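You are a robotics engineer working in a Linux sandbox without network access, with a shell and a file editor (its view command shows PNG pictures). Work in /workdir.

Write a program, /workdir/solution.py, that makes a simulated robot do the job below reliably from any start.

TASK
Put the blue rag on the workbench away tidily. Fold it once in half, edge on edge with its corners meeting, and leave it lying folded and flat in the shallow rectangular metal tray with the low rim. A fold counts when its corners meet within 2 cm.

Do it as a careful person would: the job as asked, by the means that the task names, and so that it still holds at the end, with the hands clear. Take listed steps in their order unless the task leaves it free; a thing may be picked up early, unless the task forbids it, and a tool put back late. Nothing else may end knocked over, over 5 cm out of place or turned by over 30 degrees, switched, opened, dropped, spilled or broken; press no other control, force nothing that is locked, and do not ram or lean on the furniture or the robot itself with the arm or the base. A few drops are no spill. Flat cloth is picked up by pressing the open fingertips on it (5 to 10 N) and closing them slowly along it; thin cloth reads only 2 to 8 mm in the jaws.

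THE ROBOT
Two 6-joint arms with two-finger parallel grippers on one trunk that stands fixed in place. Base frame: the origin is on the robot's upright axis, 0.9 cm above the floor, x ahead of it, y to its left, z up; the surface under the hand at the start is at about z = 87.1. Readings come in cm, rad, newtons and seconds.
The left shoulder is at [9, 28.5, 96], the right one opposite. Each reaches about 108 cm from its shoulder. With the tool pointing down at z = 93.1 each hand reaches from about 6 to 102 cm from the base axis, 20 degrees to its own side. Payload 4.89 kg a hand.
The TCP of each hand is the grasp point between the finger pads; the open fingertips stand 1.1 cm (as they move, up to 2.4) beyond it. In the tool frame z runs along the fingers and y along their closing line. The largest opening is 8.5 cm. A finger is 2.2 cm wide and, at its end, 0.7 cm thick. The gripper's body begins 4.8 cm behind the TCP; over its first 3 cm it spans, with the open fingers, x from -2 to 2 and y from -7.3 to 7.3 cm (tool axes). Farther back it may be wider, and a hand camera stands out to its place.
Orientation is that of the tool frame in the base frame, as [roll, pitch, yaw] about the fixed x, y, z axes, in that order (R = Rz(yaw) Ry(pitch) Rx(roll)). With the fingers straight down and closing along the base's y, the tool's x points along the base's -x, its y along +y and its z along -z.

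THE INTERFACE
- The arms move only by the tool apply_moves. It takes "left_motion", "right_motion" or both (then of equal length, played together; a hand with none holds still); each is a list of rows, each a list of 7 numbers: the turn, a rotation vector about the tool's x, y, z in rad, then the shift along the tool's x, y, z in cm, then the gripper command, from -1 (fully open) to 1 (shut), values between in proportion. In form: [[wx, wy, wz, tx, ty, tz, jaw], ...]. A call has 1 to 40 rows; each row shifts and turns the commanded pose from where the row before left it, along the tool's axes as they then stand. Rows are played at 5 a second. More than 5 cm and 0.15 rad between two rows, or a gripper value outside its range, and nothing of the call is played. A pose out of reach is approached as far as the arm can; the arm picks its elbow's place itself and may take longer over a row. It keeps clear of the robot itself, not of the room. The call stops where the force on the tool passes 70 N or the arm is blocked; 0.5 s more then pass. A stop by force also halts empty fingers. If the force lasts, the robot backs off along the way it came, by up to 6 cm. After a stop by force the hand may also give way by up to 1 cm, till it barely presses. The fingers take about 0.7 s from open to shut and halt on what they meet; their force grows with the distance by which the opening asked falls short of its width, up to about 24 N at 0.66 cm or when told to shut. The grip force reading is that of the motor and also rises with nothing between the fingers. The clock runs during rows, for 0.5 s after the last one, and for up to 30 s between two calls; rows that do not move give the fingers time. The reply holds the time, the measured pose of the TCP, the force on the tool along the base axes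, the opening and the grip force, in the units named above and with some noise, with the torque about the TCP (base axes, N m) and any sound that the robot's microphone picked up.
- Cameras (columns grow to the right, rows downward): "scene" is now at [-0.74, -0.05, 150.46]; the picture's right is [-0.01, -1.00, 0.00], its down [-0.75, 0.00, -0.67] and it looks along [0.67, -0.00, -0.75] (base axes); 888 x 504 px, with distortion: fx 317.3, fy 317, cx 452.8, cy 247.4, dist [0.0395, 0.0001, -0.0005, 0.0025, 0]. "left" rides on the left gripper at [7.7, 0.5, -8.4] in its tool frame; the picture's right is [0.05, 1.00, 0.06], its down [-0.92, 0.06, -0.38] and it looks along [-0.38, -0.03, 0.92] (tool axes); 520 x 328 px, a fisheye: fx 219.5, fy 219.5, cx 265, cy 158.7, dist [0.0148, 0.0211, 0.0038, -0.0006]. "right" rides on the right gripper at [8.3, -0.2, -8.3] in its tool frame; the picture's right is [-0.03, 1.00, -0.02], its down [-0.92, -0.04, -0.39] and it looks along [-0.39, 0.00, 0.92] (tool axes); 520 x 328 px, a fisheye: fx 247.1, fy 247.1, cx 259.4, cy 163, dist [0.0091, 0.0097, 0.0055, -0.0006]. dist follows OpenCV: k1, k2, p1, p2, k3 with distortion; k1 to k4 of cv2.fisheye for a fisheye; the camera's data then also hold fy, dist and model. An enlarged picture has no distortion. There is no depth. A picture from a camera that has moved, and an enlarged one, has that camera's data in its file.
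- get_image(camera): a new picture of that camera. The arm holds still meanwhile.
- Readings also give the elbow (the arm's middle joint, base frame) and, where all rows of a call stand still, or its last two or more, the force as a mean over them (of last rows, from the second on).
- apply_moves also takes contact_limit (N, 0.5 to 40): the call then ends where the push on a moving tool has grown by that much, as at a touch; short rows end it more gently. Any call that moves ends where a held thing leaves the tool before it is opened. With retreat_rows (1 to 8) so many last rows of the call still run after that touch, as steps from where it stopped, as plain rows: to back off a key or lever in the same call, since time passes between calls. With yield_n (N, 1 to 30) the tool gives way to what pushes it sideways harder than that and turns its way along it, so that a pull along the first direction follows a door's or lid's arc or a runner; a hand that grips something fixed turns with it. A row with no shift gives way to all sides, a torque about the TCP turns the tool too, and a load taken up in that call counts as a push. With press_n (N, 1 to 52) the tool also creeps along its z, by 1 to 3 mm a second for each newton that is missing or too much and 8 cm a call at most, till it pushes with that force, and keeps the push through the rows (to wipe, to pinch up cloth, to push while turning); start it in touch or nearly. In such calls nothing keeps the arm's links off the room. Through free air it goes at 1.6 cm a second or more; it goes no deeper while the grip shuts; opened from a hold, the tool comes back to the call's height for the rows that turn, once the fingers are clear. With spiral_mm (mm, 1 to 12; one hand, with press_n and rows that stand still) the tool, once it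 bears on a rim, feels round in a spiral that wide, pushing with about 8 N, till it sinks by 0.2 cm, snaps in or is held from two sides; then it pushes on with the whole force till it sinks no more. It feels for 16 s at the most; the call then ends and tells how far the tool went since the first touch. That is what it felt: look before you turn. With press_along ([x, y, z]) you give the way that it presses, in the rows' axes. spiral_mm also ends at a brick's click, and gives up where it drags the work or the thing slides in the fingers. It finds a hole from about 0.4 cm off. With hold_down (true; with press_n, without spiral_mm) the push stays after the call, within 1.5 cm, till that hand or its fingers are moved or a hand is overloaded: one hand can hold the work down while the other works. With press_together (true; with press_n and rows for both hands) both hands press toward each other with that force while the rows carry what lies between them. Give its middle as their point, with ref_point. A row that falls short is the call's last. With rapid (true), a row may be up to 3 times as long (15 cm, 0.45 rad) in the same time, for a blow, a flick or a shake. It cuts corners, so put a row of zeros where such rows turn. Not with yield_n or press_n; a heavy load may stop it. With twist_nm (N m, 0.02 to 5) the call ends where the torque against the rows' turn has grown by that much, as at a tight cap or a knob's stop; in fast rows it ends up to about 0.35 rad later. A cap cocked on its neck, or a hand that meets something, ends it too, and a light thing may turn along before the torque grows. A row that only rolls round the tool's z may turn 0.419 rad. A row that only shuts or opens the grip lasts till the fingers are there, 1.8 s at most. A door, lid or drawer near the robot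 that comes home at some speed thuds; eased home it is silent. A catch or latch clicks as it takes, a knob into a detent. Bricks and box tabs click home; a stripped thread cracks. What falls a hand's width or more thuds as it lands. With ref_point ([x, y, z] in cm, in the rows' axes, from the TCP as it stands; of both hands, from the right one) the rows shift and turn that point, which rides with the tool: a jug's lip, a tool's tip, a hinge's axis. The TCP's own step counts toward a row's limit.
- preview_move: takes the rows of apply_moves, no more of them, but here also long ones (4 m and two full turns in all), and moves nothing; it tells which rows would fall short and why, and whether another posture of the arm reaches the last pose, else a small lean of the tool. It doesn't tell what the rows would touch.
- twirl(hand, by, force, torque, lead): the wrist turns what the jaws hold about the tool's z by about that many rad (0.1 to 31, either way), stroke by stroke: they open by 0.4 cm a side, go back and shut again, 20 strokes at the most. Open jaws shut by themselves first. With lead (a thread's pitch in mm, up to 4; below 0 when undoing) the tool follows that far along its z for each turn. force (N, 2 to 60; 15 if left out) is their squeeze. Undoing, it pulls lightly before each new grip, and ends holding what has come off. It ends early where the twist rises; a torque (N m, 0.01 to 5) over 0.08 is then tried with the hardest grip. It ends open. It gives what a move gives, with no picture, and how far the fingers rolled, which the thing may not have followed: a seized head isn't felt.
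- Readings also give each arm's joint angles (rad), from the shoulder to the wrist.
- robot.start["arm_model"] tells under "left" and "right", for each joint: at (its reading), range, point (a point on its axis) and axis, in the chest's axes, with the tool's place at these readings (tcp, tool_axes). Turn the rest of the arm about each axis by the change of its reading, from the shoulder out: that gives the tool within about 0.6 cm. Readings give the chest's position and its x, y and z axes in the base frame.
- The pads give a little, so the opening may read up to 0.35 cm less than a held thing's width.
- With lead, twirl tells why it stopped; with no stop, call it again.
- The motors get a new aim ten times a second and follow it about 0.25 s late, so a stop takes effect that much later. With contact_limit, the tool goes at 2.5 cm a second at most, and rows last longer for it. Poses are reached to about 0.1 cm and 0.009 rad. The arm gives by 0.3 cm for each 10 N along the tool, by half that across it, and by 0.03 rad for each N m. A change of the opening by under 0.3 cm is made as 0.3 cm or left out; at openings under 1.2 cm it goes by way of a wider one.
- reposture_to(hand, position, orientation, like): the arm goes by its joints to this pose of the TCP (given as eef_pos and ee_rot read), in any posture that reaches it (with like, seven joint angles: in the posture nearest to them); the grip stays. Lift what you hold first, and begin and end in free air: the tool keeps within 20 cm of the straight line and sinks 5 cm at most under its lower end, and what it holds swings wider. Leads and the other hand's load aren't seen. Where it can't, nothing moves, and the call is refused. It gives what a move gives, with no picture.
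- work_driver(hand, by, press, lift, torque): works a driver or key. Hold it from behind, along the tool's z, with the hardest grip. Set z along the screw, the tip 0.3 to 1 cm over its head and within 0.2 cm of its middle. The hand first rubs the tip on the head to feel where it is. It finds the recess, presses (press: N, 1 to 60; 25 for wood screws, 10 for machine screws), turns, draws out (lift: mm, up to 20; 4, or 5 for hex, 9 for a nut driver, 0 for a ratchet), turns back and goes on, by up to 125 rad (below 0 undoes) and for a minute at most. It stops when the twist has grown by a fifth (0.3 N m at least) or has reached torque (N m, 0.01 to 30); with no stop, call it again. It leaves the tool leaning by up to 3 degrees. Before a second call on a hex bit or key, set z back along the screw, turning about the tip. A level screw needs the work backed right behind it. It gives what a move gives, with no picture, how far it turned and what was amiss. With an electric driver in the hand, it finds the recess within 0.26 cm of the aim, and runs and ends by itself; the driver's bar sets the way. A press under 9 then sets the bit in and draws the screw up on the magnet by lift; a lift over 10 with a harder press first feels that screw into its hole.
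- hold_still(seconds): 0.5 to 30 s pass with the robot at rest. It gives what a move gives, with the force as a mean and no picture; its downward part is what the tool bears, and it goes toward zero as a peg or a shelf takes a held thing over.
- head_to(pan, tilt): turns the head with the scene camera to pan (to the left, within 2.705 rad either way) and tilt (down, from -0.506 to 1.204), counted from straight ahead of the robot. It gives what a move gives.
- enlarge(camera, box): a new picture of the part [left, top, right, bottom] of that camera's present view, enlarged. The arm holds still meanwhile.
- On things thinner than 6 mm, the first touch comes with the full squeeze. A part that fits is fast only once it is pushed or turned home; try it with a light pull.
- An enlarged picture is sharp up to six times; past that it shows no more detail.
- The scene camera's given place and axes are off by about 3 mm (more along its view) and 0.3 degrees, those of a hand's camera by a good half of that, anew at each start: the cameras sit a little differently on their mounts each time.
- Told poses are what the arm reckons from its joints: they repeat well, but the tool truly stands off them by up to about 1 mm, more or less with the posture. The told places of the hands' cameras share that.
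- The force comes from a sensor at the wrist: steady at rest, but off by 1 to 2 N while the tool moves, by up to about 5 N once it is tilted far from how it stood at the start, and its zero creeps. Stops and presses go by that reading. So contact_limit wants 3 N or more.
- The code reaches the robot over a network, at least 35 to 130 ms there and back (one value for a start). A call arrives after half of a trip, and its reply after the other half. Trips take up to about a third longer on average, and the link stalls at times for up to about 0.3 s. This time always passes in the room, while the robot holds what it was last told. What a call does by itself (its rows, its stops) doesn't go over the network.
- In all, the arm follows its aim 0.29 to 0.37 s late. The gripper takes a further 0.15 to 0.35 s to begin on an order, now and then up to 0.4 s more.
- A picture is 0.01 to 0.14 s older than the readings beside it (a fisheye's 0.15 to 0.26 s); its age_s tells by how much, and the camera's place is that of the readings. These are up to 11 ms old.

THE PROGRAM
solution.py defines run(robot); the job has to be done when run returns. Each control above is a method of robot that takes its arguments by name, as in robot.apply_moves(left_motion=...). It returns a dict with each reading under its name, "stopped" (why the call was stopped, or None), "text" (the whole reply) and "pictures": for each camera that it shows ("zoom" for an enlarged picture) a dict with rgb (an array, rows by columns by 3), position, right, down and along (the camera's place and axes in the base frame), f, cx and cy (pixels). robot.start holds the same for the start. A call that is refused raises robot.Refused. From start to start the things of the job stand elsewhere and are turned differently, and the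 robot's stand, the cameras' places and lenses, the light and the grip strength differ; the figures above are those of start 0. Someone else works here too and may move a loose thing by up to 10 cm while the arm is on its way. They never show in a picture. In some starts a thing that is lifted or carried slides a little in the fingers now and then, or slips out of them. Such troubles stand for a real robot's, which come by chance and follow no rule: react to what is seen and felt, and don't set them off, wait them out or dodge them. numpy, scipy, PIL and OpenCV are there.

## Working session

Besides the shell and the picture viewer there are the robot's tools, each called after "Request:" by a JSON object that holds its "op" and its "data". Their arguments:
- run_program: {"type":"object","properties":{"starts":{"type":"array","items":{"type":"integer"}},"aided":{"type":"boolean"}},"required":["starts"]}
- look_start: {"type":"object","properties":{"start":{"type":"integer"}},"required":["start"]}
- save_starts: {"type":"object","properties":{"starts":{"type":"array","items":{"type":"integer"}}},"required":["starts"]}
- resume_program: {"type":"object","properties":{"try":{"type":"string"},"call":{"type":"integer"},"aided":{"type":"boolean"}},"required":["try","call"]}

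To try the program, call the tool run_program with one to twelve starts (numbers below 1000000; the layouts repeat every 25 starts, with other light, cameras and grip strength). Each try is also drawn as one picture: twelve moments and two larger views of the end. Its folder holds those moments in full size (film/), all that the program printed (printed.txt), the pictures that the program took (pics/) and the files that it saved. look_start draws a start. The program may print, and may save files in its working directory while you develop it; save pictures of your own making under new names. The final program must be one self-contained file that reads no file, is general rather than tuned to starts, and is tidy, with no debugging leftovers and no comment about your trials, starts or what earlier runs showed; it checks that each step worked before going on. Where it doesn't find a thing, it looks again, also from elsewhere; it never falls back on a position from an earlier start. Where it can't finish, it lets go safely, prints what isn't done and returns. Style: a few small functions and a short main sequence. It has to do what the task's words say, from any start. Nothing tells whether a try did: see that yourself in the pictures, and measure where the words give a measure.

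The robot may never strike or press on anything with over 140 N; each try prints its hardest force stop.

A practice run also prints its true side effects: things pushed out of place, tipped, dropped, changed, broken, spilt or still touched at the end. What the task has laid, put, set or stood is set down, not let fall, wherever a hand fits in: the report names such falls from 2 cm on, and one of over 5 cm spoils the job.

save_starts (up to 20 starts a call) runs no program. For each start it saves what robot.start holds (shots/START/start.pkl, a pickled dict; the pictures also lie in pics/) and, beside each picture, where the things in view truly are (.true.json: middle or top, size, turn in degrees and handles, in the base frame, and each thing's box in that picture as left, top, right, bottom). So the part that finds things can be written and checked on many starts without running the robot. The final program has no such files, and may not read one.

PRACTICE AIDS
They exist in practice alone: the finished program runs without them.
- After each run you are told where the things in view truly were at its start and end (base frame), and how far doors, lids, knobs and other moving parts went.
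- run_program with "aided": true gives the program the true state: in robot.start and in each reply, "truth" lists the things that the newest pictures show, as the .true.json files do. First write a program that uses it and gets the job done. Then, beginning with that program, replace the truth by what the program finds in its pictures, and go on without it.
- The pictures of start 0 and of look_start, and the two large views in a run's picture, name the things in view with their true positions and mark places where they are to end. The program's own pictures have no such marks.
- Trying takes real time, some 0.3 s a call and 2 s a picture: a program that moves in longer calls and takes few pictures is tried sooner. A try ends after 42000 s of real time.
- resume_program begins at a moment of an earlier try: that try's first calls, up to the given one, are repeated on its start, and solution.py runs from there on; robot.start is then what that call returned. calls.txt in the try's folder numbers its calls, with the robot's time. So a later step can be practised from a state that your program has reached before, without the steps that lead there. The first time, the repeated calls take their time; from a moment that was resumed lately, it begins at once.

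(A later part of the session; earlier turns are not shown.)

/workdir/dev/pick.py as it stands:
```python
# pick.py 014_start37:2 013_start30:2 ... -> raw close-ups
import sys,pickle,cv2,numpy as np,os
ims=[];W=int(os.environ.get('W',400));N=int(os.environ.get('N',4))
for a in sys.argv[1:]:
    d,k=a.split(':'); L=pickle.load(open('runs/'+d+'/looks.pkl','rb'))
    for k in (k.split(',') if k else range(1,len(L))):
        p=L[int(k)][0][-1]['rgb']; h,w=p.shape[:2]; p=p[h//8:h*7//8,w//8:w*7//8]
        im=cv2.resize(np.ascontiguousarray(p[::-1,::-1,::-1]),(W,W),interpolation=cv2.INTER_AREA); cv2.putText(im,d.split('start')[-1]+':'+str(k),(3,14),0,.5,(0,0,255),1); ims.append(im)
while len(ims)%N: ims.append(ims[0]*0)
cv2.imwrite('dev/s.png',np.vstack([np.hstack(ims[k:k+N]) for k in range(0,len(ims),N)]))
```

```bash
cd /workdir; sed -n '/^FOLD/,$p' runs/023_start209/log.txt | grep -v "^find_tray\|^rag_pic\|^look $\|^plan_landing $" | head -42 | cut -c1-175; echo; sed -n '/^PUT_IN/,$p' runs/023_start201/log.txt | head -13 | cut -c1-175
```

```text
FOLD
PINCH [78.2  0.8] yaw 0.01 span 19.5 tilt 0.0
  25 t=18.4 n=14  l[77.99, 10.53, 108.19] F[ 0.2 -0.2 -0.1] w2.16 g0.0 r[78.41, -8.93, 108.27] F[-0.2  0.6  0.7] w2.16 g0.1
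  26 t=20.2 n=5  l[78.05, 10.5, 92.7] F[ 0.4 -0.4 -0.7] w2.16 g0.1 r[78.25, -8.97, 92.67] F[0.6 0.1 0.2] w2.16 g0.1
  27 t=22.5 n=12 {'contact_limit': 4} l[78.12, 10.48, 90.35] F[0.  0.1 1.5] w2.16 g0.2 r[78.3, -9.0, 90.32] F[0.9 0.3 0.5] w2.16 g0.1
  27 TRUE [[65.9, -11.3, 87.8], [89.8, -10.9, 87.8], [89.6, 13.2, 87.8], [65.7, 12.8, 87.9]] h0.2 1.0 MEET [23.9 23.9]
misfit 0.0
misfit 0.0
  30 t=27.0 n=9 {'press_n': 7} l[78.08, 10.45, 90.34] F[-1.1  0.7  7.4] w0.2 g37.7 r[78.35, -9.0, 90.33] F[0.8 0.  5.7] w0.15 g38.2
  30 TRUE [[66.5, -11.1, 87.8], [88.4, -11.1, 87.8], [88.7, 13.0, 87.8], [66.8, 13.0, 87.9]] h1.2 0.94 MEET [21.9 21.9]
GRIP 0.2 0.15
  31 t=32.4 n=23  l[50.26, 10.75, 105.35] F[ 1.2  0.  -0.5] w0.2 g37.9 r[50.1, -8.66, 105.17] F[0.3 0.1 0.5] w0.15 g37.9
  31 TRUE [[50.1, -10.3, 90.8], [51.5, -11.0, 92.7], [51.0, 13.0, 92.0], [49.9, 13.7, 91.8]] h12.8 0.14 MEET [2.5 1.3]
  32 t=38.9 n=28  l[77.74, 10.65, 91.44] F[-0.2 -0.4 -0.7] w0.15 g37.6 r[77.72, -8.71, 91.49] F[ 0.4  0.7 -0.2] w0.15 g38.1
  32 TRUE [[65.1, -10.5, 87.8], [67.4, -11.1, 87.8], [66.6, 13.0, 87.9], [66.0, 13.6, 88.2]] h2.2 0.52 MEET [2.4 0.9]
  33 t=40.6 n=1  l[77.94, 10.63, 92.06] F[-0.1  0.3 -0.6] w2.16 g0.1 r[78.03, -8.7, 92.03] F[0.  0.3 0.5] w2.16 g0.0
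  33 TRUE [[65.1, -10.6, 87.8], [67.5, -11.2, 87.8], [66.6, 12.9, 87.9], [65.9, 13.5, 88.2]] h2.0 0.53 MEET [2.5 1. ]
  34 t=41.8 n=2  l[79.09, 10.68, 95.42] F[ 0.6 -0.5 -1.3] w2.16 g0.1 r[78.92, -8.7, 95.49] F[ 0.6  0.6 -0.5] w2.16 g0.1
  35 t=43.8 n=6  l[78.76, 10.76, 108.29] F[ 0.7  0.3 -1.2] w2.16 g0.1 r[78.65, -8.87, 108.32] F[ 0.4 -0.1  0.5] w2.16 g0.0
  36 t=45.8 n=3  l[78.28, 10.83, 115.39] F[ 0.2  0.1 -0.7] w8.51 g0.1 r[78.26, -8.58, 115.35] F[-0.1  0.4  0. ] w8.51 g0.1
  37 t=49.4 n=14  l[51.98, 34.06, 118.34] F[ 0.6 -0.3 -1.2] w8.51 g0.0 r[74.19, -28.96, 119.17] F[0.6 0.7 0.7] w8.51 g0.1
  41 t=52.7 n=9  l[72.95, 12.95, 119.25] F[-0.6  0.2 -0.8] w8.51 g0.0 r[73.06, -10.91, 119.38] F[-0.1  0.8  0.5] w8.51 g0.0
look c[71.9  1.2] A285 sides[12.8 23.3 11.9 23.3] box 24.6x12.9 rag0.8 skew1.0 ang[96 95 89 98] open False folded True margin -28.7 z 87.9 size 24.1
STAT L [0.7 0.6 1. ] R [2.4 0.6 2.5] h2.0
PUT_IN_TRAY
SPREAD
PINCH [79.2  1.7] yaw 0.01 span 17.6 tilt 0.0
  46 t=55.6 n=4  l[79.26, 11.58, 108.32] F[ 0.3 -0.1 -1.2] w2.24 g0.1 r[79.26, -8.17, 108.33] F[ 0.6  0.5 -0.1] w2.16 g0.1
  47 t=57.4 n=5  l[79.08, 11.61, 92.91] F[ 0.6 -0.3 -0.9] w2.24 g0.1 r[79.22, -8.21, 92.77] F[0.6 0.4 0.3] w2.16 g0.1
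  48 t=60.0 n=12 {'contact_limit': 4} l[79.17, 11.58, 90.22] F[0.3 0.6 0.4] w2.24 g0.1 r[79.18, -8.23, 90.08] F[0.5 0.4 1.8] w2.16 g0.1
misfit 0.0
misfit 0.0
  51 t=63.6 n=9 {'press_n': 7} l[79.22, 10.58, 90.21] F[-0.6  2.5  6.8] w0.0 g28.0 r[79.2, -7.27, 90.06] F[ 0.2 -2.1  5.4] w0.0 g28.4
  52 t=66.8 n=12 {'press_n': 5} l[79.2, 12.01, 90.14] F[-0.7 -3.3  5.6] w3.37 g0.9 r[79.17, -8.72, 90.03] F[-0.2  2.6  4. ] w3.28 g0.5
PRINT Setback: the fingers caught no cloth
LET_GO
  53 t=68.4 n=1  l[79.17, 12.16, 90.89] F[ 0.1  0.3 -1. ] w3.96 g0.0 r[79.16, -8.81, 90.77] F[0.2 0.6 0.1] w4.07 g0.1
  54 t=70.6 n=7  l[79.25, 12.05, 108.17] F[ 0.   0.8 -0.5] w3.96 g0.1 r[79.18, -8.78, 108.1] F[ 0.2  0.2 -0.7] w4.07 g0.1
  55 t=73.7 n=11  l[51.86, 33.92, 118.22] F[ 0.4  0.  -1.1] w8.47 g0.2 r[77.24, -21.08, 119.08] F[0.1 1.2 0.9] w8.47 g0.1
  58 t=76.0 n=3  l[52.05, 33.99, 118.1] F[ 0.4  0.2 -1. ] w8.47 g0.0 r[74.21, -29.18, 119.04] F[0.7 1.  1.4] w8.47 g0.1
  62 t=79.4 n=9  l[72.67, 13.15, 119.14] F[0.7 0.  0.1] w8.47 g0.1 r[72.86, -10.79, 119.22] F[-0.2 -0.3  0.5] w8.47 g0.0
look c[72.   1.2] A288 sides[12.9 23.3 12.  23.4] box 24.7x12.9 rag0.8 skew1.1 ang[98 93 86 96] open False folded True margin -28.7 z 87.8 size 24.1

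PUT_IN_TRAY
plan_landing yaw 1.40 way -1 aside 4.5 cost 1.10
PINCH [72.1 -4. ] yaw -0.01 span 19.4 tilt -0.12
  42 t=58.5 n=14  l[73.62, 5.62, 108.58] F[-0.4  0.5  0.3] w2.16 g0.1 r[73.37, -13.79, 108.46] F[-0.8  0.3  0.5] w2.21 g0.0
  43 t=60.2 n=5  l[73.67, 5.62, 92.84] F[0.3 0.7 0.4] w2.16 g0.1 r[73.45, -13.76, 92.99] F[-0.3  0.7 -0.4] w2.21 g0.1
  44 t=62.5 n=12 {'contact_limit': 4} l[73.62, 5.64, 90.52] F[-0.3  0.1  0.2] w2.16 g0.0 r[73.41, -13.77, 90.51] F[-0.1 -0.2  0.5] w2.16 g0.1
  44 TRUE [[60.8, -16.7, 88.2], [61.0, -16.2, 88.0], [61.7, 7.9, 88.2], [61.0, 7.5, 88.4]] h0.9 0.52 MEET [0.6 0.8]
misfit 1.3
misfit 0.0
  47 t=65.3 n=9 {'press_n': 7} l[72.55, 5.59, 90.61] F[ 2.  -0.9  6.7] w0.17 g22.0 r[72.34, -13.79, 90.57] F[1.4 0.6 5.4] w0.17 g21.3
  47 TRUE [[61.1, -16.8, 88.2], [61.3, -16.3, 88.0], [61.4, 7.8, 88.2], [60.8, 7.4, 88.4]] h0.8 0.5 MEET [0.6 0.7]
GRIP 0.17 0.17
  48 t=71.3 n=25  l[59.06, -18.4, 105.36] F[ 0.   0.9 -0.1] w0.0 g17.1 r[78.33, -21.96, 105.37] F[-0.2  0.4 -0.1] w0.2 g21.8 stopped in row 25 (left hand): the held thing left
```

```bash
cd /workdir && W=260 N=6 python3 dev/pick.py 023_start209:2,4 023_start205:2,3,5,6 023_start200:2,3,4 023_start201:3,4,5
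```

```text
(no output)
```

View /workdir/dev/s.png

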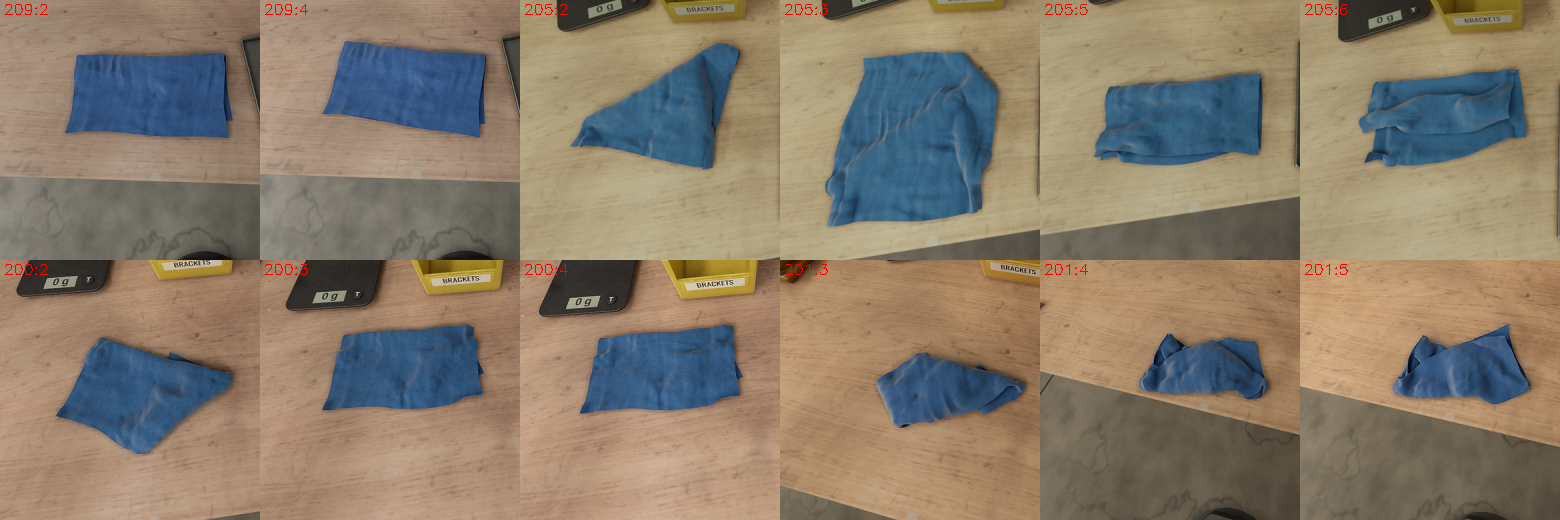

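```bash
cd /workdir && cat dev/build.sh && wc -l src/*.py && cat src/a_see.py
```

```text
#!/bin/bash
# build.sh -> final; build.sh dev/hook.py [...] -> with logging
cd /workdir; cat src/a_see.py src/b_arm.py src/c_act.py "$@" > solution.py; python3 -c "import solution"
  273 src/a_see.py
  179 src/b_arm.py
  446 src/c_act.py
  898 total
"""Fold the blue rag in half and leave it lying flat in the shallow metal tray.

The program looks, does the step that the rag's state calls for, and looks again:
a rumpled rag is spread, an open one is folded, a folded one is carried to the tray.
Lengths are in cm, angles in rad, places in the base frame.
"""
from contextlib import suppress
from dataclasses import dataclass, replace
from itertools import combinations, permutations, product, takewhile

import cv2
import numpy as np
from scipy import ndimage
from scipy.optimize import minimize
from scipy.spatial.distance import cdist
from scipy.spatial.transform import Rotation

SIDE = {"left": 1, "right": -1}
UP = np.array([0.0, 0.0, 1.0])
AHEAD = np.array([1.0, 0.0])

BENCH_HEIGHTS = np.arange(82.0, 94.0, 0.5)   # searched by stereo, then settled by touch
RAG_SIZE = 24.0                              # nominal; the rag's own size is measured
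CLOTH = 0.2                                  # its thickness
TRAY_SIZES = np.outer([0.92, 0.95, 0.98, 1.01, 1.04], [29.0, 20.0])
RIM_HEIGHT = 1.5
HANDLE_HEIGHT = 6.5                          # of a hand brush that stands on its bristles
BIN_HEIGHT = 11.0

PLAN_ORIGIN = np.array([38.0, -66.0])        # the part of the bench that plan views cover
PLAN_EXTENT = np.array([76.0, 116.0])
CELL = 0.15

MOST_STEPS = 16


class Setback(Exception):
    """A step did not go as planned: let go, look again and carry on from there."""


# ---------------------------------------------------------------- geometry

def unit(v):
    return v / (np.linalg.norm(v, axis=-1, keepdims=True) + 1e-9)


def dist(a, b):
    return np.linalg.norm(np.subtract(a, b), axis=-1)


def left_of(v):
    return np.array([-v[1], v[0]])


def heading(v):
    return np.arctan2(v[1], v[0])


def direction(angle):
    return np.array([np.cos(angle), np.sin(angle)])


def at_height(xy, z):
    xy = np.asarray(xy, float)
    return np.concatenate([xy, np.full(xy.shape[:-1] + (1,), z)], axis=-1)


def project(picture, points):
    """Pixels at which a picture shows points of the base frame."""
    rays = points - np.asarray(picture["position"])
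    x, y, z = (rays @ np.asarray(picture[axis]) for axis in ("right", "down", "along"))
    k = picture.get("dist")
    if picture.get("model") == "fisheye":
        radius = np.hypot(x, y) + 1e-9
        angle = np.arctan2(radius, z)
        scale = angle * np.polyval([*k[3::-1], 1], angle ** 2) / radius
        u, v = x * scale, y * scale
    else:
        u, v = x / np.maximum(z, 0.1), y / np.maximum(z, 0.1)
        if k is not None:
            r2 = u * u + v * v
            scale = np.polyval([k[4], k[1], k[0], 1], r2)
            u, v = (u * scale + 2 * k[2] * u * v + k[3] * (r2 + 2 * u * u),
                    v * scale + 2 * k[3] * u * v + k[2] * (r2 + 2 * v * v))
    return np.stack([picture["cx"] + picture["f"] * u,
                     picture["cy"] + picture.get("fy", picture["f"]) * v], axis=-1)


def plan_grid(cell=CELL):
    axes = [np.arange(0, extent, cell) for extent in PLAN_EXTENT]
    return np.stack(np.meshgrid(*axes), axis=-1) + PLAN_ORIGIN


def plan_view(picture, z, cell=CELL):
    """The picture laid onto the plane at height z: columns run along x, rows along y."""
    pixels = project(picture, at_height(plan_grid(cell), z)).astype(np.float32)
    return cv2.remap(np.asarray(picture["rgb"], np.uint8), pixels, None, cv2.INTER_LINEAR)


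# ---------------------------------------------------------------- the rag in pictures

def blueness(rgb):
    """Well above 0 on the rag, about 0 on grey and black, below 0 on wood."""
    smooth = cv2.GaussianBlur(rgb.astype(np.float32), (0, 0), 1.0)
    return (smooth[..., 2] - smooth[..., 0]) / (smooth[..., 2] + smooth[..., 0] + 30)


def blue_mask(picture, z, cell=CELL):
    return blueness(plan_view(picture, z, cell)) > 0.13


def stereo_height(pictures, heights, cell):
    """The height at which the blue patches of the pictures cover each other best."""
    def agreement(z):
        masks = [blue_mask(picture, z, cell) for picture in pictures]
        return np.all(masks, axis=0).sum() / (np.any(masks, axis=0).sum() + 1)
    return float(max(heights, key=agreement))


class Rag:
    """The rag's outline from above, counter-clockwise, with its corners and bounding box."""
    SPACING = 0.25

    def __init__(self, contour):
        self.mask = np.zeros(plan_grid().shape[:2], np.uint8)
        cv2.fillPoly(self.mask, [contour], 1)
        points = (contour[:, 0] * CELL + PLAN_ORIGIN).astype(np.float32)
        if cv2.contourArea(points, oriented=True) < 0:
            points = points[::-1].copy()
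        moments = cv2.moments(points)
        self.area = moments["m00"]
        self.centre = np.array([moments["m10"], moments["m01"]]) / self.area
        self.width, self.length = sorted(cv2.minAreaRect(points)[1])
        along = np.concatenate([[0], np.cumsum(dist(points[1:], points[:-1]))])
        even = np.arange(0, along[-1], self.SPACING)
        self.outline = np.stack([np.interp(even, along, c) for c in points.T], axis=-1)
        self.angles = self.inner_angles(3.0)
        sharpest = ndimage.minimum_filter1d(self.angles, 21, mode="wrap")
        self.corners = np.flatnonzero((self.angles == sharpest) & (self.angles < 2.5))
        self.quad = self.largest_quad()
        self.sides = dist(self.quad, np.roll(self.quad, -1, axis=0))

    def inner_angles(self, span):
        steps = round(span / self.SPACING)
        before = np.roll(self.outline, steps, axis=0) - self.outline
        after = np.roll(self.outline, -steps, axis=0) - self.outline
        return (heading(before.T) - heading(after.T)) % (2 * np.pi)

    def largest_quad(self):
        """The four outline points that span most area, from the near right one on."""
        picks = [np.argmax(self.outline @ d) for d in ([-1, -1], [1, -1], [1, 1], [-1, 1])]
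        for i in list(range(4)) * 3:
            diagonal = self.outline[picks[i - 1]] - self.outline[picks[(i + 1) % 4]]
            picks[i] = np.argmax(self.outline @ left_of(diagonal))
        quad = self.outline[picks]
        return np.roll(quad, -np.argmin(quad.sum(axis=1)), axis=0)

    def midlines(self):
        """The ends of the two lines that mirror the corners onto each other best, the crosswise one first."""
        first, second = self.quad[2:] - self.quad[:2]
        half = (first + second + left_of(first - second)) / 8
        halves = sorted([half, left_of(half)], key=lambda h: abs(h[0]))
        return [self.quad.mean(axis=0) + [h, -h] for h in halves]

    def raggedness(self):
        """How far the outline strays from the straight lines between its four corners."""
        quad = self.quad.astype(np.float32)
        return max(abs(cv2.pointPolygonTest(quad, tuple(p), True)) for p in self.outline)

    def skew(self):
        return abs(dist(self.quad[0], self.quad[2]) - dist(self.quad[1], self.quad[3]))


def find_rag(pictures, z):
    """The largest patch that is blue in all pictures, or None."""
    mask = np.all([blue_mask(picture, z) for picture in pictures], axis=0).astype(np.uint8)
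    mask = cv2.morphologyEx(mask, cv2.MORPH_CLOSE, np.ones((3, 3), np.uint8))
    contours, _ = cv2.findContours(mask, cv2.RETR_EXTERNAL, cv2.CHAIN_APPROX_NONE)
    contours = [c for c in contours if 50 < cv2.contourArea(c) * CELL ** 2 < 1.5 * RAG_SIZE ** 2]
    return Rag(max(contours, key=cv2.contourArea)) if contours else None


# ---------------------------------------------------------------- the tray in pictures

@dataclass
class Tray:
    centre: np.ndarray
    axis: np.ndarray
    size: np.ndarray
    score: float

    def margin(self, points):
        """How far the outermost of the points stays inside the rim."""
        local = (points - self.centre) @ np.stack([self.axis, left_of(self.axis)], axis=1)
        return float((self.size / 2 - np.abs(local)).min())

    def matches(self, other):
        return dist(self.centre, other.centre) < 1.7 and abs(self.axis @ left_of(other.axis)) < 0.09


def rim_fits(shades, yaw, cell):
    """The best tray-sized rectangles that lie at this yaw."""
    span = int(np.hypot(*shades[0].shape))
    turn = cv2.getRotationMatrix2D((0, 0), np.degrees(yaw), 1)
    turn[:, 2] = span / 2 - turn[:, :2] @ np.array(shades[0].shape[::-1]) / 2
    turned = [cv2.warpAffine(shade, turn, (span, span), borderValue=np.nan) for shade in shades]
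    dy, dx = (np.nan_to_num(np.abs(g)) for g in np.gradient(turned, axis=(1, 2)))
    length, width = (0.9 * TRAY_SIZES.mean(axis=0) / cell).astype(int) | 1
    ends = cv2.blur(np.clip((dx - 2 * dy).max(axis=0) / 0.15, 0, 1), (3, width))
    flanks = cv2.blur(np.clip((dy - 2 * dx).max(axis=0) / 0.15, 0, 1), (length, 3))
    for size in TRAY_SIZES:
        a, b = np.round(size / 2 / cell).astype(int)
        score = (np.roll(ends, a, 1) * np.roll(ends, -a, 1)
                 * np.roll(flanks, b, 0) * np.roll(flanks, -b, 0))
        _, best, _, place = cv2.minMaxLoc(score)
        centre = cv2.invertAffineTransform(turn) @ [*place, 1] * cell + PLAN_ORIGIN
        yield Tray(centre, direction(yaw), 2 * cell * np.array([a, b]), max(best, 0) ** 0.25)


def wall_distance(picture, z, centre, outward, guess, length):
    """How far from the tray's centre a wall stands: both its top and its foot show an edge."""
    shade = np.log(np.asarray(picture["rgb"], np.float32) + 20)
    offsets = guess + np.arange(-1.8, 1.8, 0.05)
    along = np.linspace(-0.4, 0.4, 60)[:, None, None] * length * left_of(outward)
    points = centre + offsets[:, None] * outward + along
    evidence = 1.0
    for height in (z, z + RIM_HEIGHT):
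        pixels = project(picture, at_height(points, height)).astype(np.float32)
        profile = np.median(cv2.remap(shade, pixels, None, cv2.INTER_LINEAR), axis=0)
        edges = np.abs(np.gradient(profile, axis=0)).sum(axis=1)
        evidence = evidence * ndimage.gaussian_filter1d(edges, 3)
    return offsets[np.argmax(evidence)]


def rim_shade(picture, z, cell):
    """The brightness of the plan view at the rim's height, left open where the rag hides it."""
    view = plan_view(picture, z + RIM_HEIGHT, cell)
    hidden = ndimage.maximum_filter((view.max(axis=2) == 0) | (blueness(view) > 0.13), 5)
    return np.where(hidden, np.nan, np.log(view.mean(axis=2, dtype=np.float32) + 20))


def find_tray(pictures, z):
    """The tray by the four straight edges of its rim, each in any of the pictures, or None."""
    cell = 0.25
    shades = [rim_shade(picture, z, cell) for picture in pictures]

    def best(yaws):
        return max((t for yaw in yaws for t in rim_fits(shades, yaw, cell)), key=lambda t: t.score)
    tray = best(np.radians(np.arange(-90, 90, 3)))
    tray = best(heading(tray.axis) + np.radians(np.arange(-2, 2.1, 0.5)))
    return tray if tray.score > 0.33 else None


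def measure_tray(picture, z, rough):
    """The tray's place and size from its walls, in a picture that shows them all from above."""
    axes = np.array([rough.axis, left_of(rough.axis)])
    ahead, behind = (np.array([wall_distance(picture, z, rough.centre, sign * axes[i], rough.size[i] / 2,
                                             rough.size[1 - i]) for i in (0, 1)]) for sign in (1, -1))
    return replace(rough, centre=rough.centre + (ahead - behind) / 2 @ axes, size=ahead + behind)


def find_obstacles(picture, z):
    """Points on the tall things near the work: the red brush's handle and the yellow bin."""
    def stands_out(channel, height, excess, cell=0.6):
        more, less = cv2.split(plan_view(picture, height, cell).astype(np.float32))[channel:channel + 2]
        tint = (more - less) / (more + less + 30)
        mask = ndimage.binary_opening(tint > np.percentile(tint[more > 0], 76) + excess, np.ones((2, 2)))
        return plan_grid(cell)[mask & ~ndimage.binary_erosion(mask)]
    red, yellow = stands_out(0, z + HANDLE_HEIGHT, 0.21), stands_out(1, z, 0.12)
    return np.vstack([at_height(red, z + HANDLE_HEIGHT),
                      *(at_height(yellow, z + up) for up in np.linspace(3, BIN_HEIGHT, 4))])
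```

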